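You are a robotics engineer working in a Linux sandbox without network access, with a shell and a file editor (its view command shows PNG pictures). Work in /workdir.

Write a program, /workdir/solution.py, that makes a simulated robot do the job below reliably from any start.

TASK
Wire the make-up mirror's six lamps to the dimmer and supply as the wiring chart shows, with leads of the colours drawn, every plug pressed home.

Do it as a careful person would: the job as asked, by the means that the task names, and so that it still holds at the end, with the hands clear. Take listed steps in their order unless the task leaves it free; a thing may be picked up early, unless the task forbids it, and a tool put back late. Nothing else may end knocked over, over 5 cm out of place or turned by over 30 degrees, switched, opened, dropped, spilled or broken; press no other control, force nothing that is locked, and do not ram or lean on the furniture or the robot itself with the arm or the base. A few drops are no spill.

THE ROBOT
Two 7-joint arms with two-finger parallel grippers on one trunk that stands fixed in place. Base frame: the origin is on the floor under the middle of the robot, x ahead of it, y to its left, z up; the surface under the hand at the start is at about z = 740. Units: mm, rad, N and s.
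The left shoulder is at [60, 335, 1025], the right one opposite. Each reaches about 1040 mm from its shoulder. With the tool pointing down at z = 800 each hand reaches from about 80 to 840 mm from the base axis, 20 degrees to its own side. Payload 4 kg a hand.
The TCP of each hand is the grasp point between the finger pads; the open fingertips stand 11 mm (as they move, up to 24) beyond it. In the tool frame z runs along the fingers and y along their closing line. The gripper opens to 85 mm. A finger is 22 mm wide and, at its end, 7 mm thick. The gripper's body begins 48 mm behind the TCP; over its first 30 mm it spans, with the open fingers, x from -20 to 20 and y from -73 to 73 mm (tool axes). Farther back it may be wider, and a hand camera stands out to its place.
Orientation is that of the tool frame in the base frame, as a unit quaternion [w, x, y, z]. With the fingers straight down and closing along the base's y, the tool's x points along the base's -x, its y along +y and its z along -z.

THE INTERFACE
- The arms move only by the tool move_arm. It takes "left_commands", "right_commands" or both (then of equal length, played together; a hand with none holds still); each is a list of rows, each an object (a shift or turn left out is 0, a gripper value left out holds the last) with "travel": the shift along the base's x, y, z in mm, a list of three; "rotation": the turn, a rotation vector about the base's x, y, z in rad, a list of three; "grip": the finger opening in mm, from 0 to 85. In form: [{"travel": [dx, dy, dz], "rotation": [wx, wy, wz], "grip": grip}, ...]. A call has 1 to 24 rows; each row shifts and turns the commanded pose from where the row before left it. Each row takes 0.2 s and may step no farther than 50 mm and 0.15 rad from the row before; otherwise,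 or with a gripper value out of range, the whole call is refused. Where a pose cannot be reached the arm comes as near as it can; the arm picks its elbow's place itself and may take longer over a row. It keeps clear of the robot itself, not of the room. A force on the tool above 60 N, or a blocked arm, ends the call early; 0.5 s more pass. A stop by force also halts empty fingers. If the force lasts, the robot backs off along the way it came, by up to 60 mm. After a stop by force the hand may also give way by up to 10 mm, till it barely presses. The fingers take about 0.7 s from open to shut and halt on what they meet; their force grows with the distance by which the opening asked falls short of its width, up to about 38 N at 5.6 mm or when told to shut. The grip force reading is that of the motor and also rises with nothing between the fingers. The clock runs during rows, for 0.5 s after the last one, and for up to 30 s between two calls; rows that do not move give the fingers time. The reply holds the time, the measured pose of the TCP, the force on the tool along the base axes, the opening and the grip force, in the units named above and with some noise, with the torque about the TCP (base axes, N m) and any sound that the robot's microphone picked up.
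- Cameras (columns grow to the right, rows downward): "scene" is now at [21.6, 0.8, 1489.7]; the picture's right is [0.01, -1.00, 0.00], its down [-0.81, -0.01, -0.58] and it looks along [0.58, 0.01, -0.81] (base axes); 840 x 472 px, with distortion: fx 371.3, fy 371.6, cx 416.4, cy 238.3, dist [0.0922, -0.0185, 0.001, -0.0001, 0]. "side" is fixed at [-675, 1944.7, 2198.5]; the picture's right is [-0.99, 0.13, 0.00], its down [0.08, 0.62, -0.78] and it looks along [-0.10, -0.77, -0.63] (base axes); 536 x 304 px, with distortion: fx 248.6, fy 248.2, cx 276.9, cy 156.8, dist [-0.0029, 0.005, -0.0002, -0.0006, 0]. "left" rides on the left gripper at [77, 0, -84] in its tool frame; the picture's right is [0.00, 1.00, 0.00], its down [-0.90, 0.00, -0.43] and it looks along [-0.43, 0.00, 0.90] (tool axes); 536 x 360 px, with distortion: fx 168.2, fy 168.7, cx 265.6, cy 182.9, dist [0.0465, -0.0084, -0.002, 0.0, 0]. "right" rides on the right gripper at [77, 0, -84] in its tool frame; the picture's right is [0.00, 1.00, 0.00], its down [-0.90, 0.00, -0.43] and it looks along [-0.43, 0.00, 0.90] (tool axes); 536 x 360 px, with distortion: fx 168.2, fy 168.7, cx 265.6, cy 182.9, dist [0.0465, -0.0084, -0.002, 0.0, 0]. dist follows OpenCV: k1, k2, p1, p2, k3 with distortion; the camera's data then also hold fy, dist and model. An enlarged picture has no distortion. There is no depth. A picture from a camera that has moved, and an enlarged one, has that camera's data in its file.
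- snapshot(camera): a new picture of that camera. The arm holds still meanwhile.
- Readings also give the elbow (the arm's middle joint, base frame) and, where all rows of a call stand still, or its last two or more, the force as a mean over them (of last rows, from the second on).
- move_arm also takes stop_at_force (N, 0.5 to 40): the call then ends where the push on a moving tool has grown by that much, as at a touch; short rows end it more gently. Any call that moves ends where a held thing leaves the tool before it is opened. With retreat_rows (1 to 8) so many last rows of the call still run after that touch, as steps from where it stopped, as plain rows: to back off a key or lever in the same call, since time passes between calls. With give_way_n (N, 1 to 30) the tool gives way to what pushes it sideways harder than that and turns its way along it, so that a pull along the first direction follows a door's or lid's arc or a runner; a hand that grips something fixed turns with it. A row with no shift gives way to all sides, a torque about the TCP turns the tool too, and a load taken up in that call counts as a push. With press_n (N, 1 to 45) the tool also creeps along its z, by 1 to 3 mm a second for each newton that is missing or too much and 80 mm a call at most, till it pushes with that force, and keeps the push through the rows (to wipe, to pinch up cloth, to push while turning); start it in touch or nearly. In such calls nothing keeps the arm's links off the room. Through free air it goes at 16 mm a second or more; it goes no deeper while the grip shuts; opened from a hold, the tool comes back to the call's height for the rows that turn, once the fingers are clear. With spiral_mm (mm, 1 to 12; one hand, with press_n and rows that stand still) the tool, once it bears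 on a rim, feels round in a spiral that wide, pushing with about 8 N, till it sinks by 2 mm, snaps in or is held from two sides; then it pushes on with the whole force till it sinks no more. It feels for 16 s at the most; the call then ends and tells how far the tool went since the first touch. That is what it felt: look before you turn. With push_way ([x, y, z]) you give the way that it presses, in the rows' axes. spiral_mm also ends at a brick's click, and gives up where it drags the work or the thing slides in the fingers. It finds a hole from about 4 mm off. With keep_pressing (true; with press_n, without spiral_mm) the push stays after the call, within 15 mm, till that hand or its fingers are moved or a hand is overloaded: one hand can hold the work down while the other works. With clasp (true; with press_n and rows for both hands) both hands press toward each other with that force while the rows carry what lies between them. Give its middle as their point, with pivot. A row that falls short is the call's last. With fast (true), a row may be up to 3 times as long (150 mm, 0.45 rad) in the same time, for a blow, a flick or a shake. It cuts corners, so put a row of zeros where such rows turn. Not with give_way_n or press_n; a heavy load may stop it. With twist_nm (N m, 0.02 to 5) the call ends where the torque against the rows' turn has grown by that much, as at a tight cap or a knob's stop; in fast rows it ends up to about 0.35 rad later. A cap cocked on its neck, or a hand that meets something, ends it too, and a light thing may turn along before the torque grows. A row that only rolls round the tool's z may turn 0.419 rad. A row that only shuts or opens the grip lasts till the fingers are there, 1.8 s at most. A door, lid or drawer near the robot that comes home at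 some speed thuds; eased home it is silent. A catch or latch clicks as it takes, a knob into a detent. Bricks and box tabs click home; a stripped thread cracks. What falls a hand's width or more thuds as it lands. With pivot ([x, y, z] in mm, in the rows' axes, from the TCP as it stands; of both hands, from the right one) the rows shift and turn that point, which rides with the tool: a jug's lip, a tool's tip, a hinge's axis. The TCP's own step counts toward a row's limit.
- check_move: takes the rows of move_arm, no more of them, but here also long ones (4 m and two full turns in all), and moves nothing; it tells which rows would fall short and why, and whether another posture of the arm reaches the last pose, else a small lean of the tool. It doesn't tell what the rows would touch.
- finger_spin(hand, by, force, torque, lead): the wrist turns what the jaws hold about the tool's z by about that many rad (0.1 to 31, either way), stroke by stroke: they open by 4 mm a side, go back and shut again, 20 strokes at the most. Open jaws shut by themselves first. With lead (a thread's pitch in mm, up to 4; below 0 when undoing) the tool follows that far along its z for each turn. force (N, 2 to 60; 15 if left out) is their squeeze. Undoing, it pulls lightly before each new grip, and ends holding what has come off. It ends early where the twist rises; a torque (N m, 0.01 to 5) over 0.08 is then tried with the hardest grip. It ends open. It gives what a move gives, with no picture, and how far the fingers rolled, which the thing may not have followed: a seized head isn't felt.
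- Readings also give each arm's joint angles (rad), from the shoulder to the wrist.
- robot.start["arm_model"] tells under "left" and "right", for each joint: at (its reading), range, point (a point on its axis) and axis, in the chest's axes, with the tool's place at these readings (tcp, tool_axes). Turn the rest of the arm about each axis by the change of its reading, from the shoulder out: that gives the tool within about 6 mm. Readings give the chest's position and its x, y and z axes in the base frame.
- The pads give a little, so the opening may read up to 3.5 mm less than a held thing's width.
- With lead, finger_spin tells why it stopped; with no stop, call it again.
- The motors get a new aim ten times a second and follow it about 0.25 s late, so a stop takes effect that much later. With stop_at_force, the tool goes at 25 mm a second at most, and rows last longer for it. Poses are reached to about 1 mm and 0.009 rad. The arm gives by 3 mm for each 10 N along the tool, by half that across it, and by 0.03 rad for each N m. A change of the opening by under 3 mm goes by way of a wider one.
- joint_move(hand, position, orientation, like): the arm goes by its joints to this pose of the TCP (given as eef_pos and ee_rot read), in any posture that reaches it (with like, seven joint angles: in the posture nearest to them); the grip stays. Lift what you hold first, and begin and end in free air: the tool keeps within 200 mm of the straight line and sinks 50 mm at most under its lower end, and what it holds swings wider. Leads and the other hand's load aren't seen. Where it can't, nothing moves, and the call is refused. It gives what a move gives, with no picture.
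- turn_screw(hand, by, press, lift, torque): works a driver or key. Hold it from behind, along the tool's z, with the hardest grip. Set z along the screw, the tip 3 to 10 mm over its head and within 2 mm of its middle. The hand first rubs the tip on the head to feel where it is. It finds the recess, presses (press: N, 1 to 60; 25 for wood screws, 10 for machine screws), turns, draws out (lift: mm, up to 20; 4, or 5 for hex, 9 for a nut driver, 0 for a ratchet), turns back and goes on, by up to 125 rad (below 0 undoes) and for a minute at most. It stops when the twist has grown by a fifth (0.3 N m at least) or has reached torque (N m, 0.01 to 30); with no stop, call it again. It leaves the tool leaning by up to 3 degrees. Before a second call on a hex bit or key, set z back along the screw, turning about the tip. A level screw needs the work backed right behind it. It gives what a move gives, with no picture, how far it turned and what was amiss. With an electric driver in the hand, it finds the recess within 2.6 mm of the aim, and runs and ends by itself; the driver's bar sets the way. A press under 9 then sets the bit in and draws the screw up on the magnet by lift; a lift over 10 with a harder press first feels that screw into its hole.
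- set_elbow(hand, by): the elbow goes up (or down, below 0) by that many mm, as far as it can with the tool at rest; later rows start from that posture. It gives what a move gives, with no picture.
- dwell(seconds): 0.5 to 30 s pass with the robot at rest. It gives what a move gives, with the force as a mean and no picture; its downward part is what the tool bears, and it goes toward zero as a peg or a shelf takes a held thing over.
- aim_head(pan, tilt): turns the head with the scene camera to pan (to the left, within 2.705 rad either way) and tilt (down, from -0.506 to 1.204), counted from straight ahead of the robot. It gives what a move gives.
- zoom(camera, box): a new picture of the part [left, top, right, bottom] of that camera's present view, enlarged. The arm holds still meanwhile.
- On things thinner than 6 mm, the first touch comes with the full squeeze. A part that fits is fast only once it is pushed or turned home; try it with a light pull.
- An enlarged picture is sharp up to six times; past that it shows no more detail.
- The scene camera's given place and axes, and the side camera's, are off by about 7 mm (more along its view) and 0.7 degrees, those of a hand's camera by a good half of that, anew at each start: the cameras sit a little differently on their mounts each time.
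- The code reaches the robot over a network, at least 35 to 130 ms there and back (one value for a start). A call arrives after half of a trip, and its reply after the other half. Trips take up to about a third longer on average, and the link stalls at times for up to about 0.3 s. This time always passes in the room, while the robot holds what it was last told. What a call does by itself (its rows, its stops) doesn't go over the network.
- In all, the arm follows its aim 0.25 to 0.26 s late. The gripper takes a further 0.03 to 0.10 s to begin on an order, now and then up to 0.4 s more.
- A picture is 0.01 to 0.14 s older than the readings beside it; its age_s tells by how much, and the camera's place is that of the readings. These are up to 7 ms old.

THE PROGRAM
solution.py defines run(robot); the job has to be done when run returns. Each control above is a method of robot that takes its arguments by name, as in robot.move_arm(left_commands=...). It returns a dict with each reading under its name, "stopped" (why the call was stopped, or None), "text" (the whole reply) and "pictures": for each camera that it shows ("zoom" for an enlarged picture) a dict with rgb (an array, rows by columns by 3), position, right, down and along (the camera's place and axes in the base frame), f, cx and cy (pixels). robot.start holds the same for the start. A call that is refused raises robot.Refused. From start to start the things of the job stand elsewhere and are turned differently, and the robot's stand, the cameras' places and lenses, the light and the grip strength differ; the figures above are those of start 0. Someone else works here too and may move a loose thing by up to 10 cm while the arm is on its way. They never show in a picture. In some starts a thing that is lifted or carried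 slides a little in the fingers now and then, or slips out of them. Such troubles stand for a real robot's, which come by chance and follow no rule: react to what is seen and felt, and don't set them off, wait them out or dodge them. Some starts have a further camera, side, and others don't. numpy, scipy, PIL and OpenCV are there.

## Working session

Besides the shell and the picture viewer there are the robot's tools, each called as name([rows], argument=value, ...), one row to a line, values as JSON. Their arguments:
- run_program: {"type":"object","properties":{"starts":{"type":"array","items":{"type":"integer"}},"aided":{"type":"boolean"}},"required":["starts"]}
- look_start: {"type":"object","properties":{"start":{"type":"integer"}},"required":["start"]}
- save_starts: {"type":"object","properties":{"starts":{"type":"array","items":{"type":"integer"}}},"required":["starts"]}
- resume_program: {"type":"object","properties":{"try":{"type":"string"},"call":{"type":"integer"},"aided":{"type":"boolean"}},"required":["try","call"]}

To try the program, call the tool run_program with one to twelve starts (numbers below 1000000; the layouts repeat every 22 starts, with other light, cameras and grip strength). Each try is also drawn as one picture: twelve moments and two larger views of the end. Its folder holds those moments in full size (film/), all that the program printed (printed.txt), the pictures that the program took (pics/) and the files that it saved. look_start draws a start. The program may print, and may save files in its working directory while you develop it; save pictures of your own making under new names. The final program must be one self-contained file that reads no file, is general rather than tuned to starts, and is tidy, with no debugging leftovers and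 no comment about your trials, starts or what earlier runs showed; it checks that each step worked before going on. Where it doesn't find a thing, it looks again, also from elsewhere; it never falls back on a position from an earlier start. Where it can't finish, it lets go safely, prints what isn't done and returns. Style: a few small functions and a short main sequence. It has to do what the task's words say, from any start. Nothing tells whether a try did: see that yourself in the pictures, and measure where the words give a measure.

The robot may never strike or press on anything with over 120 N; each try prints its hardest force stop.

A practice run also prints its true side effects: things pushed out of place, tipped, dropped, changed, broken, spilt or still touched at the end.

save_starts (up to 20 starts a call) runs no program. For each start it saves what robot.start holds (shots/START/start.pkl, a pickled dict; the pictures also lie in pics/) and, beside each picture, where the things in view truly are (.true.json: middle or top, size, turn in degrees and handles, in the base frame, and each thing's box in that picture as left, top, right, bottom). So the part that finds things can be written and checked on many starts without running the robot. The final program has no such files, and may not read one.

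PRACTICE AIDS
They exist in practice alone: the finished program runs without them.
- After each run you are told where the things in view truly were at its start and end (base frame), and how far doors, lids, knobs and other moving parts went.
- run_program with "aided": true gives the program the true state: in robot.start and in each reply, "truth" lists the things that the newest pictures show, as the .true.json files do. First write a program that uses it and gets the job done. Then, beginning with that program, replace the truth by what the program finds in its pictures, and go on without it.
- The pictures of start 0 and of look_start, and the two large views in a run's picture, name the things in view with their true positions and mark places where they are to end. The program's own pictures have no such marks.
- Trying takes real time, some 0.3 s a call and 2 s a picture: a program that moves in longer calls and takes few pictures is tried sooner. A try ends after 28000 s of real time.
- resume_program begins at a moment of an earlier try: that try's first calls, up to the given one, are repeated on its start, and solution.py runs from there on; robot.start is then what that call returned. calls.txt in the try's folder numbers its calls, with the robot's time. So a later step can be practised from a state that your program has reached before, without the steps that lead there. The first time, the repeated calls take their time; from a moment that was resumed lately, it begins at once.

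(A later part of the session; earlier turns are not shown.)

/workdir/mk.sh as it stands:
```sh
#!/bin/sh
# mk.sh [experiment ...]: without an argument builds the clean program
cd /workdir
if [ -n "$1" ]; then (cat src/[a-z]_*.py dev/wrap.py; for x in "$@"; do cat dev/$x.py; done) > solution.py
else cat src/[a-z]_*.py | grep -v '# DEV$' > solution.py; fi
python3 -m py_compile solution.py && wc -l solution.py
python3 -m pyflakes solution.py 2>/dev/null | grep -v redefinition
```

```bash
cd /workdir && cat src/d_mirror.py src/e_plugs.py
```

```text
# ------------------------------------------------------ finding the mirror

class Mirror(namedtuple("Mirror", "centre yaw")):
    def to_base(self, points):
        return self.centre + np.asarray(points) @ turn(self.yaw * UP).T

    def clear_of(self, points):
        """Which points lie beside the mirror, the dimmer and the supply."""
        x, y, _ = np.moveaxis((points - self.centre) @ turn(self.yaw * UP), -1, 0)
        return (abs(x) > 145) | (abs(y) > 205) & (abs(y - 255) > 30)

    def sockets(self, names=SOCKETS):
        return self.to_base([(*SOCKETS[name], 0) for name in names])


def find_bulbs(view, step=3.0):
    """The mirror's rough place, from the six bright balls of its lamps; None if they don't show."""
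    plan = grid(BENCH + (SOCKET_HEIGHT + BULBS[0, 2]) * UP, (420, 600), step)
    spots = np.minimum(blobs(view.sample(plan).min(2), 9 / step), 0.45) * view.shows(plan)
    best = (0.25, None)
    for yaw in np.radians(np.arange(-40, 41)):
        offsets = np.rint(BULBS @ turn(yaw * UP).T / step).astype(int)
        scores = np.mean([np.roll(spots, -offset[:2], (0, 1)) for offset in offsets], axis=0)
        if scores.max() > best[0]:
            best = (scores.max(), Mirror(plan[peak(scores)] - BULBS[0, 2] * UP, yaw))
    return best[1]


def hole_scores(view, centre, radius, step=0.2):
    """Points round a centre, and how much each looks like an empty socket: a dark hole in a bright ring."""
    r = np.linalg.norm(grid(0, 6, step), axis=2).astype(np.float32)
    pattern = np.clip((r - 2.8) / 0.5, 0, 1) + 0.5 * np.exp(-((r - 3.6) / 0.4) ** 2)
    grey = view.sample(grid(centre, radius + 6, step), blur=0.4).mean(2)
    scores = cv2.matchTemplate(grey, pattern, cv2.TM_CCOEFF_NORMED, mask=np.float32((r > 1.5) & (r < 5.6)))
    return grid(centre, radius, step), np.where(abs(scores) <= 1, scores, 0)


def sight_sockets(view, mirror, radius):
    """The numbers and the pixels of the sockets that show, all shifted alike from where they are expected."""
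    sockets = mirror.sockets()
    numbers = np.flatnonzero(view.shows(sockets, 10) & (unit(view.origin - sockets)[:, 2] > 0.45))
    maps = [hole_scores(view, sockets[number], radius) for number in numbers]
    sightings = []
    if maps:
        shift = peak(sum(maximum_filter(scores, 25) ** 3 for _, scores in maps))
        for number, (points, scores) in zip(numbers, maps):
            scores = scores * (np.linalg.norm(points - points[shift], axis=2) < 7)
            if scores.max() > 0.75:
                sightings.append((number, view.project(points[peak(scores)])))
    return [np.array(column) for column in zip(*sightings)] if len(sightings) >= 3 else None


def adjust(rig, mirror, sightings):
    """Solve for the mirror's place and the cameras' mounts together; gives the mirror and the typical miss."""
    def misses(values):
        sockets, mounts = Mirror(values[:3], values[3]).sockets(), dict(zip(CAMERAS, values[4:].reshape(3, 6)))
        parts = [mount * np.repeat((0.015, 6), 3) for mount in mounts.values()]
        for camera, picture, numbers, pixels in sightings:
            view = View(picture, mounts[camera])
            parts.append(((view.project(sockets[numbers]) - pixels).T / view.scale(sockets[numbers])).ravel())
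        return np.concatenate(parts)

    start = np.r_[mirror.centre, mirror.yaw, np.ravel([rig.mounts[camera] for camera in CAMERAS])]
    fit = least_squares(misses, start, loss="soft_l1", f_scale=0.5, x_scale="jac")
    rig.mounts = dict(zip(CAMERAS, fit.x[4:].reshape(3, 6)))
    return Mirror(fit.x[:3], fit.x[3]), np.median(abs(fit.fun))


def measure_mirror(rig):
    """Find the mirror with the head, then sight its sockets from several sides with each hand."""
    rig.park()
    mirror = find_bulbs(rig.overlook(BENCH, 330, by_hand=False)) or find_bulbs(rig.overlook(BENCH, 330, by_hand=True))
    if mirror is None:
        raise Setback("the mirror doesn't show")
    sightings = []

    def sight(camera, spot, half, radius):
        view = rig.look(camera, mirror.to_base(spot), half)
        found = sight_sockets(view, mirror, radius)
        if found:
            sightings.append((camera, view.picture, *found))

    for y in (-60, 150):
        sight("scene", (0, y, 0), 125, 36)
    mirror, _ = adjust(rig, mirror, sightings)
    for hand, side in SIDE.items():
        for number, (facing, toward, lean) in enumerate(SIGHTING_POSES):
            pose = Pose(0, side * facing, lean * heading(side * toward))
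            spot = np.array([-40, 30 * side, 0])
            eye = mirror.to_base(spot) + 240 * unit(UP - pose.axes @ CAMERA_ALONG)
            pose = pose.shifted(eye - pose.axes @ CAMERA_AT)
            rig.move({hand: pose.raised(hand, pose.at[2])}, rest=4)
            sight(hand, spot, 170, 12 if number else 36)
            mirror, miss = adjust(rig, mirror, sightings)
        rig.park()
    if miss > 0.8 or any(sum(s[0] == hand for s in sightings) < 3 for hand in SIDE):
        raise Setback("the sockets don't show clearly")
    return mirror


# ------------------------------------------------------- finding the plugs

def colour_of(view, plug):
    """How cleanly a lying plug and the start of its lead stand out from the wood round them, and in what colour."""
    ways = np.array([plug.axis, unit(np.cross(plug.axis, middle(plug) - view.origin))])
    on = [(s, 0) for s in (*range(13, 43, 3), *range(44, 50))]
    off = [*product(range(0, 46, 5), (-9.5, 9.5)), *product(range(-7, -1), [0])]
    tones = view.sample(plug.tip + np.array([on + off]) @ ways)[0]
    on, off = np.split(tones @ np.array([(1, -1, 0), (-1, 0, 1), (0.1, 0.1, 0.1)]).T, [len(on)])
    body, wood = np.median(on[:7], axis=0), np.median(off, axis=0)
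    redder, bluer, brighter = contrast = body - wood
    likeness = [np.mean(abs((part - body) @ contrast) < 0.55 * contrast @ contrast) for part in (on, off)]
    colours = {"red": redder > 0.3, "blue": bluer > 0.6 and body[1] > 0.4, "white": bluer > 0.1 and brighter > 0}
    return likeness[0] - likeness[1], next((colour for colour in colours if colours[colour] and wood[1] < -0.15), None)


def lying_plug(view, centre, radius):
    """The plug that lies near a point, and its colour, which is None if there is no plug."""
    _, rough = match_plug(view, [plug_about(centre, heading(a)) for a in np.radians(range(0, 180, 6))], radius, 0.6)
    centre, fits = view.onto(middle(rough), centre), []
    for axis in (rough.axis, -rough.axis):
        guesses = [plug_about(centre, heading(bearing(axis) + by)) for by in np.linspace(-0.12, 0.12, 9)]
        edges, plug = match_plug(view, guesses, 4, 0.4)
        plug = plug_about(view.onto(middle(plug), centre), plug.axis)
        likeness, colour = colour_of(view, plug)
        fits.append((edges + likeness, plug, colour if edges > 0.47 and edges + likeness > 1.22 else None))
        log("   lying", middle(plug), edges, likeness, colour)  # DEV
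    return max(fits, key=lambda fit: fit[0])[1:]


def survey(view, mirror, centre, colour):
    """The plugs of a colour that lie on the bench round a point, each with how much else lies close beside it."""
    plan = grid(centre, (220, 340), 1.0)
    tones = view.sample(plan)
    odd = tones - cv2.medianBlur(np.uint8((tones - 2.9) * 90), 61) / 90 - 2.9
    odd = np.linalg.norm(odd - np.minimum(odd.mean(2, keepdims=True), 0), axis=2) * view.shows(plan, 15)
    spots = blobs(np.minimum(odd, 0.6), 4.5) * mirror.clear_of(plan)
    rows, columns = np.nonzero((spots == maximum_filter(spots, 13)) & (spots > 0.04))
    found = []
    for k in np.argsort(-spots[rows, columns])[:40]:
        plug, its_colour = lying_plug(view, plan[rows[k], columns[k]], 12)
        if its_colour == colour and all(np.linalg.norm(middle(plug) - middle(other[0])) > 8 for other in found):
            along, aside = abs((plan - middle(plug)) @ np.array([plug.axis, np.cross(UP, plug.axis)]).T).transpose(2, 0, 1)
            found.append((plug, np.mean(odd[(along < 16) & (aside > 8) & (aside < 26)] > 0.2)))
    return found


def hanging_plug(views, near, radius):
    """The plug that hangs about a point, as the head and a hand's camera see it."""
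    def tilted(ring, axis, most, step):
        return [plug_about(ring, axis, BODY) for axis in unit(grid(axis, most, step)).reshape(-1, 3)]

    def ring_of(match):
        return match[1].tip + BODY * match[1].axis

    ring = ring_of(match_plug(views[0], tilted(near, UP, (0.15, 0.45), 0.15), radius))
    spots = [views[0].onto(ring, near + rise * UP) for rise in np.arange(10 - 0.75 * radius, 11 + 0.75 * radius, 9)]
    match = max((match_plug(views[1], tilted(spot, UP, (0.36, 0.36), 0.12), 6) for spot in spots), key=lambda match: match[0])
    ring, axis = ring_of(match), match[1].axis
    for most, radius, step in ((0.7, 8, 0.5), (0.2, 3, 0.3), (0.06, 1.5, 0.2)):
        # Each view tells a line of sight to the ring, and a plane through it in which the axis lies.
        scores, normals, rows, wanted = [], [], [], []
        for view in views:
            across = unit(np.cross(axis, ring - view.origin))
            guesses = [plug_about(ring, unit(axis + by * across), BODY) for by in np.linspace(-most, most, 21)]
            match = match_plug(view, guesses, radius, step)
            sight = unit(ring_of(match) - view.origin)
            scores.append(match[0])
            normals.append(np.cross(match[1].axis, sight))
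            rows.append(np.eye(3) - np.outer(sight, sight))
            wanted.append(rows[-1] @ view.origin)
        ring, axis = np.linalg.solve(sum(rows), sum(wanted)), unit(np.cross(*normals))
        axis *= np.sign(axis[2])
    plug = plug_about(ring, axis, BODY)
    log("   hanging", middle(plug) - near, plug.axis, *scores, "gap", 2 * np.linalg.norm(rows[0] @ ring - wanted[0])); keep("hang", views, plug, near)  # DEV
    if min(scores) < 0.4:
        raise Setback("the hanging plug doesn't show")
    return plug


def looks_home(view, socket):
    """Whether a plug stands in a socket with its barrel all the way in."""
    seated = Plug(socket - BARREL * UP, UP)
    score, plug = match_plug(view, [seated], 4, 0.25)
    proud = view.onto(middle(plug), socket, (socket - view.origin) * (1, 1, 0))[2] - middle(seated)[2]
    log("   home", score, proud)  # DEV
    return score > 0.33 and proud < 1.8
```

```bash
cd /workdir && cat src/f_plan.py src/g_steps.py
```

```text
# ---------------------------------------------------------------- planning

def obstacles(mirror, wired):
    """Balls that stand for the bulbs, the chart and the leads plugged in: rows of x, y, z, radius and hardness."""
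    chart = grid(np.array([225, 0, 105]), (290, 150), 15, np.array([[0, 1, 0], [0.33, 0, 0.94]])).reshape(-1, 3)
    parts = [(mirror.to_base(BULBS), 18, 1), (mirror.to_base(chart), 10, 1)]
    for lead in wired:
        one, two = ends = mirror.sockets((lead.left, lead.right)) + (SLEEVE - BARREL) * UP
        height = np.sqrt(LENGTH[lead.colour] ** 2 - 1.3 * np.sum((one - two) ** 2)) / 2
        arch = [one + (two - one) * (1 - np.cos(a)) / 2 + height * np.sin(a) * UP for a in np.linspace(0, np.pi, 25)]
        parts += [(ends, 10, 1), (arch, 15, 0.15)]
    return np.array([(*point, radius, hardness) for points, radius, hardness in parts for point in points])


def awkwardness(hand, pose, balls):
    """How near a pose comes to an obstacle, to the ends of the arm's reach or to the end of the wrist's turn."""
    local = (balls[:, None, :3] - pose.at) @ pose.axes
    gaps = np.linalg.norm(local - np.clip(local, HAND[:, 0], HAND[:, 1]), axis=2) - balls[:, 3:4]
    crowding = (np.maximum(6 - gaps, 0) * balls[:, 4:]).max(0).sum()
    reach = np.linalg.norm(pose.arm(hand))
    roll = abs(nearest_angle(pose.facing - bearing(pose.arm(hand)), 0))
    return crowding + abs(reach - np.clip(reach, *REACH)) + 60 * max(roll - 2.6, 0)


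def lifting_pose(hand, plug, flip, lean):
    """The fingertips on the bench on both sides of a lying plug, the hand leaning toward its shoulder."""
    pose = Pose(middle(plug), bearing(flip * plug.axis))
    pose = pose._replace(lean=-lean * heading(bearing(pose.arm(hand))))
    lowest = abs(pose.axes[2]) @ (FINGER_HALF, 17, 0)
    return pose.backed(FINGERTIP + max(lowest - 2, 1) - BODY_R)


def choose_plug(rig, mirror, colour, balls, tried):
    """The lying plug of a colour that is easiest to take: the hand for it, the plug, and the hand's flip and lean."""
    for by_hand in (False, True):
        options = []
        for centre in mirror.to_base([(*spot, BODY_R - SOCKET_HEIGHT) for spot in SURVEY_SPOTS]):
            for plug, clutter in survey(rig.overlook(centre, 190, by_hand), mirror, centre, colour):
                doubt = 100 * clutter + 25 * sum(np.linalg.norm(middle(plug) - spot) < 15 for spot in tried)
                for hand, flip, lean in product(SIDE, (1, -1), np.radians((-12, -6, 0, 4, 8, 12, 16, 22))):
                    pose = lifting_pose(hand, plug, flip, lean)
                    cost = awkwardness(hand, pose, balls) + 40 * abs(lean) + np.linalg.norm(pose.arm(hand)) / 100 - flip
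                    options.append((cost + doubt, hand, plug, flip, lean))
        if options:
            log("   choose", *min(options, key=lambda option: option[0]))  # DEV
            return min(options, key=lambda option: option[0])[1:]
    raise Impasse(f"no {colour} plug shows")


def handover(mirror):
    """Where a plug hangs to be taken: over the bare bench, straight before the robot."""
    return np.array([mirror.centre[0] - 250, 0, mirror.centre[2] + 85])


def holding_pose(plug, facing, lean):
    """The pose in which a hand holds a plug tip down, leaning to its camera's side, or from it if below 0."""
    out = unit(np.cross(np.cross(plug.axis, heading(facing)), plug.axis))
    x, z = np.cos(lean) * out - np.sin(lean) * plug.axis, -np.sin(lean) * out - np.cos(lean) * plug.axis
    at = plug.tip + FREE_END * plug.axis - np.sign(lean) * FINGER_HALF * x - FINGERTIP * z
    return pose_of(at, np.c_[x, np.cross(z, x), z])


def upright_at(rig, hand, tip, facing):
    """The pose that stands the held plug upright with its tip at a point."""
    plug = rig.plug_in_hand(hand)
    pose = Pose(np.zeros(3), facing, np.arcsin(-plug.axis[0]) * heading(facing))
    return pose.shifted(tip - pose.to_base(plug).tip)


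def offering_pose(rig, hand, mirror, colour):
    """The pose in which the free end of a hand's lead hangs at the handover, on the other hand's side."""
    plug = rig.plug_in_hand(hand)
    aside = 60 + 12 * plug.axis[2]
    drop = LENGTH[colour] - 7 + 40 * plug.axis[2] + middle(plug)[2]
    return Pose(handover(mirror) + (0, aside * SIDE[hand], drop), -SIDE[hand] * np.sign(plug.axis[0]) * np.pi / 2)


def plan_socket(hand, mirror, name, balls):
    """Find the bearing and the lean with which a hand gets at a socket best."""
    def cost(target):
        pose = holding_pose(Plug(target.at - BARREL * UP, UP), target.facing, target.lean)
        return awkwardness(hand, pose, balls) + 4 * abs(target.facing - SIDE[hand] * np.pi / 2) + 4 * target.lean

    ways = product(SIDE[hand] * np.radians(range(60, 151, 5)), np.radians((39, 44, 49)))
    return min((Target(name, mirror.sockets([name])[0], *way) for way in ways), key=cost)


# --------------------------------------------------------------- the steps

def draw_clear(rig, mirror):
    """Draw the empty hands off along their fingers, then up over the leads."""
    low = [hand for hand in SIDE if hand not in rig.held and rig.pose(hand).at[2] < mirror.centre[2] + OVER_LEADS]
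    for hand in low:
        if rig.opening(hand) < 20:
            rig.grip(hand, 24)
    rig.move({hand: rig.pose(hand).backed(45) for hand in low}, step=15)
    rig.move({hand: rig.pose(hand).raised(hand, mirror.centre[2] + OVER_LEADS + 50) for hand in low})


def bring_forward(rig, mirror, colour):
    """Lift the held lead till it is clear of all else, and bring it before the mirror."""
    height = mirror.centre[2] + OVER_LEADS + 30 + LENGTH[colour] * (len(rig.held) == 1)
    above = {hand: rig.pose(hand).raised(hand, height) for hand in rig.held}
    rig.move(above, step=25)
    rig.move({hand: pose.shifted((handover(mirror)[0] - pose.at[0], 0, 0)) for hand, pose in above.items()}, step=30)


def pick_up(rig, mirror, colour, balls, tried):
    """Lift a lead off the bench by one plug."""
    rig.park()
    hand, plug, flip, lean = choose_plug(rig, mirror, colour, balls, tried)
    tried.append(middle(plug))
    pose = lifting_pose(hand, plug, flip, lean)
    rig.grip(hand, 50)
    rig.move({hand: pose.backed(60).raised(hand, mirror.centre[2] + OVER_LEADS + 60)})
    rig.move({hand: pose.backed(60)}, rest=4)
    plug, its_colour = lying_plug(rig.look(hand, middle(plug), 50), middle(plug), 12)
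    if its_colour != colour:
        raise Setback("the plug isn't where it lay")
    pose = lifting_pose(hand, plug, np.sign(plug.axis @ pose.axes[:, 0]), lean)
    rig.grip(hand, 22)
    rig.settle(hand, pose.backed(14))
    rig.move({hand: pose}, step=4, rest=1, stop_at_force=12)
    rig.clasp(hand, plug, ready=False)
    bring_forward(rig, mirror, colour)


def take_hanging(rig, hand, mirror, colour, lean):
    """Take the plug that hangs from the other hand."""
    other, spot, out = OTHER[hand], handover(mirror), heading(OUTWARD[hand])
    pose = holding_pose(plug_about(spot, UP), OUTWARD[hand], lean)
    rig.grip(hand, 70)
    rig.move({other: offering_pose(rig, other, mirror, colour), hand: pose.shifted(120 * out + 30 * UP)})
    rig.move({hand: pose.shifted(55 * out)}, rest=10)
    plug = hanging_plug([rig.look(camera, spot, 85) for camera in ("scene", hand)], spot, 65)
    for further in np.radians((0, 1, 3, 5)):  # leaning further makes room for a lead that bulges toward the hand
        spot = middle(plug)
        between = plug_about(spot, unit((plug.axis @ out) * out + plug.axis * UP))
        rig.settle(hand, holding_pose(between, OUTWARD[hand], lean + further))
        plug = hanging_plug([rig.look(camera, spot, 55) for camera in ("scene", hand)], spot, 25)
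        if np.linalg.norm(middle(plug) - spot) < 2.5:
            rig.clasp(hand, plug, ready=True)
            return
    raise Setback("the hanging plug doesn't keep still")


def let_hang(rig, hand, mirror, colour):
    """Let one hand's plug go. A lead keeps its bends, so one fresh from the bench is first drawn out straight."""
    other, out = OTHER[hand], np.array([0, SIDE[hand], 0])
    high, facing = offering_pose(rig, other, mirror, colour), offering_pose(rig, hand, mirror, colour).facing
    if abs(rig.plug_in_hand(hand).axis[2]) > 0.5:
        rig.move({other: high, hand: upright_at(rig, hand, handover(mirror) - MIDDLE * UP, facing)}, step=20)
    else:
        high = high.shifted((50 - LENGTH[colour] / 2) * out)
        pose = Pose(np.zeros(3), facing, 0.5 * out)
        far, own = high.to_base(rig.plug_in_hand(other)), pose.to_base(rig.plug_in_hand(hand))
        pose = pose.shifted(far.tip + SLEEVE * far.axis - own.tip - (SLEEVE + LENGTH[colour] - SLACK) * own.axis)
        rig.move({other: high.shifted(25 * out - 50 * UP), hand: pose.shifted(110 * UP - 10 * out)}, step=20)
        rig.move({other: high, hand: pose.shifted(15 * own.axis)}, step=20)
        rig.move({hand: pose}, step=4, stop_at_force=3)
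    if other in rig.held:
        rig.release(hand, 70)
        rig.move({hand: rig.pose(hand).shifted(40 * out + 20 * UP)})


def take_standing(rig, hand, target):
    """Take hold of the plug that stands in a socket."""
    plug = Plug(target.at - BARREL * UP, UP)
    pose = holding_pose(plug, target.facing, target.lean)
    rig.grip(hand, 22)
    rig.move({hand: pose.backed(45).raised(hand, target.at[2] + OVER_LEADS + 50)})
    rig.move({hand: pose.backed(45)})
    rig.settle(hand, pose)
    del rig.filled[target.name]
    rig.clasp(hand, plug, ready=False)
    rig.filled[target.name] = False


def press_home(rig, hand, target):
    """Feel the held plug into its socket, press till it snaps, and let it go."""
    for spiral in (5, 10):
        rig.settle(hand, upright_at(rig, hand, target.at + 4 * UP, target.facing))
        reply = rig.play({hand: [STILL] * 4}, press_n=18, spiral_mm=spiral, push_way=[0, 0, -1])
        snapped, sunk = "snap" in reply["text"], -reply.get(f"the {hand} tool went since the first touch", UP)[2]
        log("   pressed", rig.pose(hand).to_base(rig.held[hand].plug).tip - target.at if hand in rig.held else None, sunk, snapped)  # DEV
        if snapped or sunk > 4.5:
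            rig.filled[target.name] = snapped
            rig.release(hand, 24)
            return
        rig.move({hand: rig.pose(hand).shifted(20 * UP)}, step=10)
    rig.held[hand] = Hold(rig.plug_in_hand(hand), ready=False)
    raise Setback(f"the plug didn't go into {target.name}")


def plug_in(rig, mirror, targets):
    """Carry both plugs over their sockets and press them home."""
    def over(places, aside, rise):
        return {hand: upright_at(rig, hand, place + (0, aside * SIDE[hand], rise), targets[hand].facing)
                for hand, place in zip(SIDE, places)}

    sockets = [targets[hand].at for hand in SIDE]
    rig.move(over([handover(mirror)] * 2, 50, 40), step=20)
    rig.move({hand: pose.raised(hand, pose.at[2]) for hand, pose in over(sockets, 12, OVER_LEADS).items()})
    rig.move(over(sockets, 6, 30), step=25)
    if sum(hold.ready for hold in rig.held.values()) < 2:
        raise Setback("a plug slid on the way")
    for hand in SIDE:
        press_home(rig, hand, targets[hand])
    draw_clear(rig, mirror)


def press_again(rig, hand, mirror, target):
    """Press a plug that is in its socket but may not be home."""
    rig.park()
    take_standing(rig, hand, target)
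    rig.play({hand: [STILL] * 8}, press_n=22, push_way=[0, 0, -1])
    rig.filled[target.name] = hand in rig.held
    rig.release(hand, 24)
    draw_clear(rig, mirror)


def pull_out(rig, hand, mirror, colour, target):
    """Unplug a lead whose other end has to be taken anew. The arm pulls best leaning toward its shoulder."""
    if rig.held:
        rig.move({OTHER[hand]: rig.pose(OTHER[hand]).shifted((0, -35 * SIDE[hand], 30))}, step=15)
    take_standing(rig, hand, target._replace(facing=bearing(Pose(target.at, 0.0).arm(hand)), lean=-0.55))
    goal = rig.pose(hand).shifted(20 * UP)
    rig.move({hand: goal}, step=2, rest=2, stop_at_force=30)
    if rig.pose(hand).at[2] < goal.at[2] - 6 or hand not in rig.held:
        rig.release(hand, 24)
        raise Setback(f"the plug doesn't come out of {target.name}")
    del rig.filled[target.name]
    bring_forward(rig, mirror, colour)


def put_down(rig, mirror):
    """Lay what the hands hold on the bare bench before the mirror."""
    rig.park()
    goals = {}
    for hand, hold in rig.held.items():
        plug = rig.pose(hand).to_base(hold.plug)
        spot = mirror.to_base((-230, 50 + 55 * SIDE[hand], BODY_R + 6 + MIDDLE * abs(plug.axis[2]) - SOCKET_HEIGHT))
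        goals[hand] = rig.pose(hand).shifted(spot - middle(plug))
    rig.move(goals, step=25)
```

```bash
cd /workdir && cat src/z_main.py; ls dev; cat dev/x2.py dev/x4.py; cat ev.sh lg.sh dev/mkres.py
```

```text
# ----------------------------------------------------------------- the job

def is_wired(rig, lead):
    return all(rig.filled.get(name) for name in (lead.left, lead.right))


def ends_in(rig, lead):
    """The hands whose sockets hold a plug of this lead."""
    return [hand for hand in SIDE if getattr(lead, hand) in rig.filled]


def next_step(rig, mirror, lead, tried):
    """Do what comes next for a lead, going by what the hands hold and what is plugged in."""
    balls = obstacles(mirror, [other for other in CHART if other != lead and ends_in(rig, other)])
    targets = {hand: plan_socket(hand, mirror, getattr(lead, hand), balls) for hand in SIDE}
    inside = sorted(ends_in(rig, lead), key=lambda hand: rig.filled[targets[hand].name])
    empty = [hand for hand in SIDE if hand not in rig.held]
    unready = [hand for hand in rig.held if not rig.held[hand].ready]
    if len(inside) == 2:
        press_again(rig, inside[0], mirror, targets[inside[0]])
    elif inside:
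        pull_out(rig, inside[0], mirror, lead.colour, targets[inside[0]])
    elif not rig.held:
        pick_up(rig, mirror, lead.colour, balls, tried)
    elif empty:
        take_hanging(rig, empty[0], mirror, lead.colour, targets[empty[0]].lean)
    elif unready:
        let_hang(rig, unready[0], mirror, lead.colour)
    else:
        plug_in(rig, mirror, targets)


def recover(rig, mirror, lead, let_go):
    """After a setback, get the hands and a free lead away from the mirror; lay the lead down if told to let go."""
    draw_clear(rig, mirror)
    if not ends_in(rig, lead):
        if any(rig.pose(hand).at[0] > handover(mirror)[0] + 50 for hand in rig.held):
            bring_forward(rig, mirror, lead.colour)
        if let_go:
            put_down(rig, mirror)
    if let_go:
        for hand in list(rig.held):
            rig.release(hand, 40)
        draw_clear(rig, mirror)


def wire(rig, mirror, lead):
    """Work on a lead till both its plugs are home. After several setbacks it is laid down, to be begun afresh."""
    setbacks, tried = 0, []
    log("LEAD", lead) if not is_wired(rig, lead) else 0  # DEV
    while not is_wired(rig, lead) and setbacks < 2 * PATIENCE:
        try:
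            next_step(rig, mirror, lead, tried)
        except Setback as setback:
            print(f"{lead.left} to {lead.right}: {setback}")
            log("SETBACK", setback)  # DEV
            setbacks += PATIENCE if isinstance(setback, Impasse) else 1
            for _ in range(3):
                with suppress(Setback):
                    recover(rig, mirror, lead, let_go=setbacks % PATIENCE == 0)
                    break


def inspect(rig, mirror):
    """Look at every plug, and note those that don't seem to be home."""
    rig.park()
    for name, socket in zip(SOCKETS, mirror.sockets()):
        if rig.filled.get(name):
            rig.filled[name] = looks_home(rig.look("scene", socket, 70), socket)


def find_mirror(rig):
    try:
        return measure_mirror(rig)
    except Setback:
        return measure_mirror(rig)


def run(robot):
    rig = Rig(robot)
    try:
        mirror = find_mirror(rig)
        for _ in range(3):
            inspect(rig, mirror)
            for lead in CHART:
                wire(rig, mirror, lead)
        rig.park()
    except Setback as setback:
        print(f"Can't go on: {setback}")
    undone = [f"{lead.colour} lead from {lead.left} to {lead.right}" for lead in CHART if not is_wired(rig, lead)]
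    print("Not done: " + ", ".join(undone) if undone else "All seven leads are plugged in.")
e1.py
e2.py
e3.py
e4.py
e5.py
ed.py
fitold.py
kv.py
layouts.pkl
lib0.py
log.txt
mkres.py
r1.py
raw.py
t1.py
t10.py
t2.py
t3.py
t4.py
t5.py
t6.py
t7.py
t8.py
t9.py
u.py
v.py
wrap.py
x1.py
x2.py
x3.py
x4.py
xr.py
_run, _measure, _lying, _home = run, measure_mirror, lying_plug, looks_home
def lying_plug(view, centre, radius):
    r = _lying(view, centre, radius)
    if view.origin[2] < 960: keep("close", [view], r[0], r[1])
    return r
def measure_mirror(rig):
    mirror = _measure(rig)
    pickle.dump((tuple(mirror), rig.mounts), open("cal.pkl", "wb"))
    log("MIRROR", mirror.centre, mirror.yaw*100, *[(v*np.repeat((1,100),3)) for v in rig.mounts.values()])
    global MIRROR; MIRROR = mirror
    return mirror
def run(robot):
    try: _run(Spy(robot))
    except Exception:
        log(traceback.format_exc()); print("crash"); return
    keep("end", [RIG.look("scene", MIRROR.to_base((0,40,30)), 170)], MIRROR)

# fault injection: (lead index, function, nth rig.move/settle call within it, action)
import sys as _sys
def _slip(hand):
    def act(rig):
        h = hand or next(iter(rig.held))
        rig.robot.move_arm(**{h + "_commands": [{"grip": 30}, STILL, STILL]}); rig.robot.move_arm(**{h + "_commands": [{"grip": 0}]})
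    return act
def _lie(hand, by):
    def act(rig):
        p = rig.held[hand].plug; out = np.cross([0, 1, 0], p.axis)
        rig.held[hand] = Hold(Plug(p.tip + by * out, p.axis), True)
    return act
def _doubt(rig): rig.filled[_LEAD[0].left] = False
PLANS = {
 "a": [(0, "bring_forward", 2, _slip(None)), (1, "plug_in", 3, _slip("left")), (2, "press_home:right", 1, _slip("right")),
       (3, "plug_in", 1, _lie("left", 9)), (4, "press_home:right", 1, _lie("right", -17)), (5, "press_home:right", 1, _doubt), (6, "take_hanging", 2, _slip(None))],
 "b": [(0, "press_home:right", 1, _slip("right")), (1, "press_home:right", 1, _lie("right", 15)), (2, "bring_forward", 2, _slip(None)),
       (3, "let_hang", 2, _slip("right")), (4, "plug_in", 1, _lie("left", 18)), (5, "plug_in", 3, _slip("right")), (6, "press_home:right", 1, _slip("right"))],
}
_LEAD, _COUNT, _PLAN = [None], {}, []
_wire, _move, _settle = wire, Rig.move, Rig.settle
def wire(rig, mirror, lead):
    if _LEAD[0] is None: _PLAN.extend(PLANS["a" if mirror.centre[0] < 620 else "b"])
    _LEAD[0] = lead; _COUNT.clear(); return _wire(rig, mirror, lead)
def _inject(rig):
    fr = _sys._getframe(2); name = fr.f_code.co_name
    if name == "press_home": name += ":" + fr.f_locals["hand"]
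    if name not in _COUNT and name not in ("settle", "park", "draw_clear"): log("   step", name)
    _COUNT[name] = _COUNT.get(name, 0) + 1
    for item in list(_PLAN):
        if CHART[item[0]] == _LEAD[0] and item[1:3] == (name, _COUNT[name]):
            _PLAN.remove(item); log("INJECT", *item[:3]); item[3](rig)
def _m(rig, *a, **k): _inject(rig); return _move(rig, *a, **k)
def _s(rig, *a, **k): _inject(rig); return _settle(rig, *a, **k)
Rig.move, Rig.settle = _m, _s
#!/bin/sh
# ev.sh RUN: notable events of every try of a run
for d in /workdir/runs/$1_*; do echo "== $(basename $d)"; python3 - $d <<'P'
import sys,re,numpy as np
ih=[];hs=[]
for l in open(sys.argv[1]+'/log.txt'):
    l=l.rstrip()
    if 'INHAND' in l:
        e=np.array(re.search(r'\[(.*)\]',l).group(1).split(),float); ih.append(e)
        if np.linalg.norm(e[:3])<3.3 and abs(e[3])<4: continue
    elif l.startswith('   hanging'):
        hs.append([float(x) for x in l.split()[-4:-2]]+[float(l.split()[-1])])
        if min(hs[-1][:2])>.5 and hs[-1][2]<2: continue
    elif l.startswith('LEAD'): print(' L',re.search("left='(.*?)'",l).group(1),end=';'); continue
    elif l.startswith('  #'):
        m=re.search(r"heard: (?!snap')[^']*|REFUSED.*|short[^']*|force[^']*stop[^']*|left the tool|blocked|the \w* \w* leant[^N]*N|leant[^N]*N",l)
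        if not m: continue
        l=l[:26]+m.group(0)
    elif re.match(r'   (step (pick|bring|take_h|let|plug|press_h|meas)|lying|watch|choose|pressed.*True|side|home 0.[4-9]. (-|0))|MIRROR',l): continue
    print('\n  ',l[:170],end='')
print('\n  inhand sd',np.round(np.std(ih,0),1) if ih else '', 'mean',np.round(np.mean(ih,0),1) if ih else '','looks',len(hs))
P
done
#!/bin/sh
# lg.sh try [first line pattern]
grep -v "lying\|zoom" /workdir/runs/$1/log.txt | sed -n "/${2:-MIRROR}/,\$p" | sed 's/move_arm //; s/, / /g; s/\([0-9][0-9]\)\.[0-9]\([] ]\)/\1\2/g' | cut -c1-${3:-230}
import sys
# mkres.py TRY body.py -> dev/xr.py with that try's calibration
open('/workdir/dev/xr.py','w').write("CAL = %r\n"%open(f'/workdir/runs/{sys.argv[1]}/cal.pkl','rb').read()+open('/workdir/dev/'+sys.argv[2]).read())
```

```bash
cd /workdir && ./mk.sh && grep -n "log(\|keep(" solution.py; cat dev/wrap.py; cat dev/raw.py dev/kv.py dev/r1.py; ls runs/023_* | head -80
```

```text
890 solution.py


# ---- development only
import builtins, pickle, time, traceback
np.set_printoptions(precision=2, suppress=True, linewidth=200)
_LOG = open("log.txt", "w")
def log(*a):
    _LOG.write(" ".join(("%.2f" % x if isinstance(x, (float, np.floating)) else str(x)) for x in a) + "\n"); _LOG.flush()
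_KEPT = [0]
def keep(name, views, *rest):
    _KEPT[0] += 1
    pickle.dump(([(v.picture, v.origin, v.axes) for v in views], [tuple(r) if isinstance(r, tuple) else r for r in rest]), open(f"{name}{_KEPT[0]:03d}.pkl", "wb"))
class Spy:
    def __init__(s, robot):
        s._r, s.Refused, s.n, s.truth = robot, robot.Refused, 0, None
        s.start = dict(robot.start)
        if "arm_model" not in s.start or len(s.start.get("pictures", {})) < 3:
            s.start.update(s.dwell(seconds=0.5))
            s.start["pictures"] = {c: s.snapshot(camera=c)["pictures"][c] for c in CAMERAS}
    def __getattr__(s, name):
        def call(**kw):
            s.n += 1
            try:
                r = getattr(s._r, name)(**kw)
            except s._r.Refused as e:
                log("  #", s.n, name, "REFUSED", e); raise
            s.truth = r.get("truth", s.truth)
            if name in ("zoom", "snapshot"):
                log("  #", s.n, name, kw); return r
            hands = [h for h in SIDE if h + "_commands" in kw or kw.get("hand") == h]
            extra = [l for l in r["text"].split("\n") if not l.startswith(("left_", "right_", "time", "chest", "head")) and "allow" not in l]
            opts = {k: v for k, v in kw.items() if k in ("stop_at_force", "press_n")}
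            if "time" in r:
                log("  #", s.n, name, "t", r["time"], *[f"{h[0].upper()} {r[h+'_eef_pos']} F{r[h+'_contact_force']} w{r[h+'_grip_width']} q{np.round(r[h+'_joint angles'],1).tolist()} ey{r[h+'_elbow'][1]:.0f}" for h in hands], opts or "", extra or "")
            else:
                log("  #", s.n, name, extra)
            return r
        return call
def trace(name, show):
    owner, _, attr = name.rpartition(".")
    f = getattr(globals()[owner], attr) if owner else globals()[attr]
    def g(*a, **k):
        try:
            r = f(*a, **k)
        except Setback as e:
            log(name, "SETBACK", e); raise
        log(name, *show(r, *a)); return r
    setattr(globals()[owner], attr, g) if owner else globals().__setitem__(attr, g)
def resumed(robot, calib):
    rig = Rig(Spy(robot)); m, rig.mounts = pickle.loads(calib)
    return rig, Mirror(*m)

def true_error(rig, hand):
    pose = rig.pose(hand); p = pose.to_base(rig.held[hand].plug); c = p.tip + 21 * p.axis
    T = [t for t in rig.robot.truth or [] if "plug" in t["name"] and np.linalg.norm(np.array(t["centre"]) - c) < 25]
    if T:
        tilt = np.degrees(np.arccos(abs(p.axis[2])))
        return np.r_[(np.array(T[0]["centre"]) - c) @ pose.axes, min(T[0].get("tilt", 0), 180 - T[0].get("tilt", 0)) - tilt]
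_call, _ERR = Rig.call, {}
def _spy_call(rig, control, **kw):
    r = _call(rig, control, **kw)
    for hand in SIDE:
        if hand not in rig.held: _ERR.pop(hand, None); continue
        e = true_error(rig, hand)
        if e is not None and (hand not in _ERR or np.linalg.norm((e - _ERR[hand]) * (1, 1, 1, .4)) > 1.9):
            log("   INHAND" if hand not in _ERR else "   SLID", hand, e.round(1), "t", r["time"]); _ERR[hand] = e
    return r
Rig.call = _spy_call
_WATCH = []
def _near(rig, c, r=30):
    return [t["centre"] + [t.get("tilt")] for t in rig.robot.truth or [] if "plug" in t["name"] and np.linalg.norm(np.array(t["centre"]) - c) < r]
_hanging, _call2, _clasp, _survey = hanging_plug, Rig.call, Rig.clasp, survey
def hanging_plug(views, near, radius):
    p = _hanging(views, near, radius); _WATCH[:] = [p.tip + 21 * p.axis]; _WATCH.extend(_near(RIG, _WATCH[0])); return p
def _watch_call(rig, control, **kw):
    global RIG
    RIG = rig
    r = _call2(rig, control, **kw)
    if _WATCH: _WATCH.extend(_near(rig, _WATCH[0]))
    return r
def _watch_clasp(rig, *a, **k):
    try: _clasp(rig, *a, **k)
    finally:
        if len(_WATCH) > 1: log("   watch", *[(np.array(w[:3]) - _WATCH[0]).round(1) for w in _WATCH[1:]])
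        _WATCH.clear()
def survey(view, mirror, centre, colour):
    r = _survey(view, mirror, centre, colour)
    keep("surv", [view], mirror, centre, RIG.robot.truth); return r
Rig.call, Rig.clasp = _watch_call, _watch_clasp
from v import *
ims=[];lab=[]
cols,width=int(sys.argv[1]),int(sys.argv[2])
for f in sys.argv[3:]:
    vs,rest=unkeep(f)
    for v in vs: ims.append(v.rgb[:,:,::-1].copy()); lab.append(f.split('start')[-1][:-4])
mont(ims,cols,'/workdir/v/a.png',width,lab)
from v import *
ims=[];lab=[]
for f in sys.argv[1:]:
    vs,rest=unkeep(f); p=Plug(*rest[0])
    for v in vs: ims.append(draw(v,[p],40,380)); lab.append(f.split('start')[-1][:-4])
mont(ims,min(len(ims),6),'/workdir/v/b.png',380 if len(ims)<6 else 300,lab)
def run(robot):
    rig, mirror = resumed(robot, CAL)
    rig.move({"right": rig.pose("right").shifted([0,-20,25])}, step=5)
    for k in range(3):
        r = rig.play({"left": [{"travel": [0,0,1]}]*8 + [STILL]*2}, give_way_n=1)
        log(r["left_wrist_torque"], _near(rig, mirror.sockets(["5 IN"])[0], 45))
runs/023_start4:
cal.pkl
calls.txt
close005.pkl
close024.pkl
close033.pkl
close042.pkl
close047.pkl
close057.pkl
close068.pkl
close080.pkl
close092.pkl
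close101.pkl
close110.pkl
close119.pkl
close131.pkl
close140.pkl
close149.pkl
close158.pkl
close163.pkl
close168.pkl
close175.pkl
close180.pkl
close188.pkl
close201.pkl
close220.pkl
close229.pkl
close238.pkl
close243.pkl
close251.pkl
close276.pkl
close285.pkl
close290.pkl
close298.pkl
close311.pkl
close320.pkl
close325.pkl
end329.pkl
film
film.png
hang006.pkl
hang007.pkl
hang008.pkl
hang009.pkl
hang010.pkl
hang011.pkl
hang012.pkl
hang013.pkl
hang014.pkl
hang015.pkl
hang016.pkl
hang017.pkl
hang018.pkl
hang019.pkl
hang025.pkl
hang026.pkl
hang027.pkl
hang028.pkl
hang034.pkl
hang035.pkl
hang036.pkl
hang037.pkl
hang048.pkl
hang049.pkl
hang050.pkl
hang051.pkl
hang052.pkl
hang058.pkl
hang059.pkl
hang060.pkl
hang061.pkl
hang062.pkl
hang063.pkl
hang069.pkl
hang070.pkl
hang071.pkl
hang072.pkl
hang073.pkl
hang074.pkl
hang075.pkl
```

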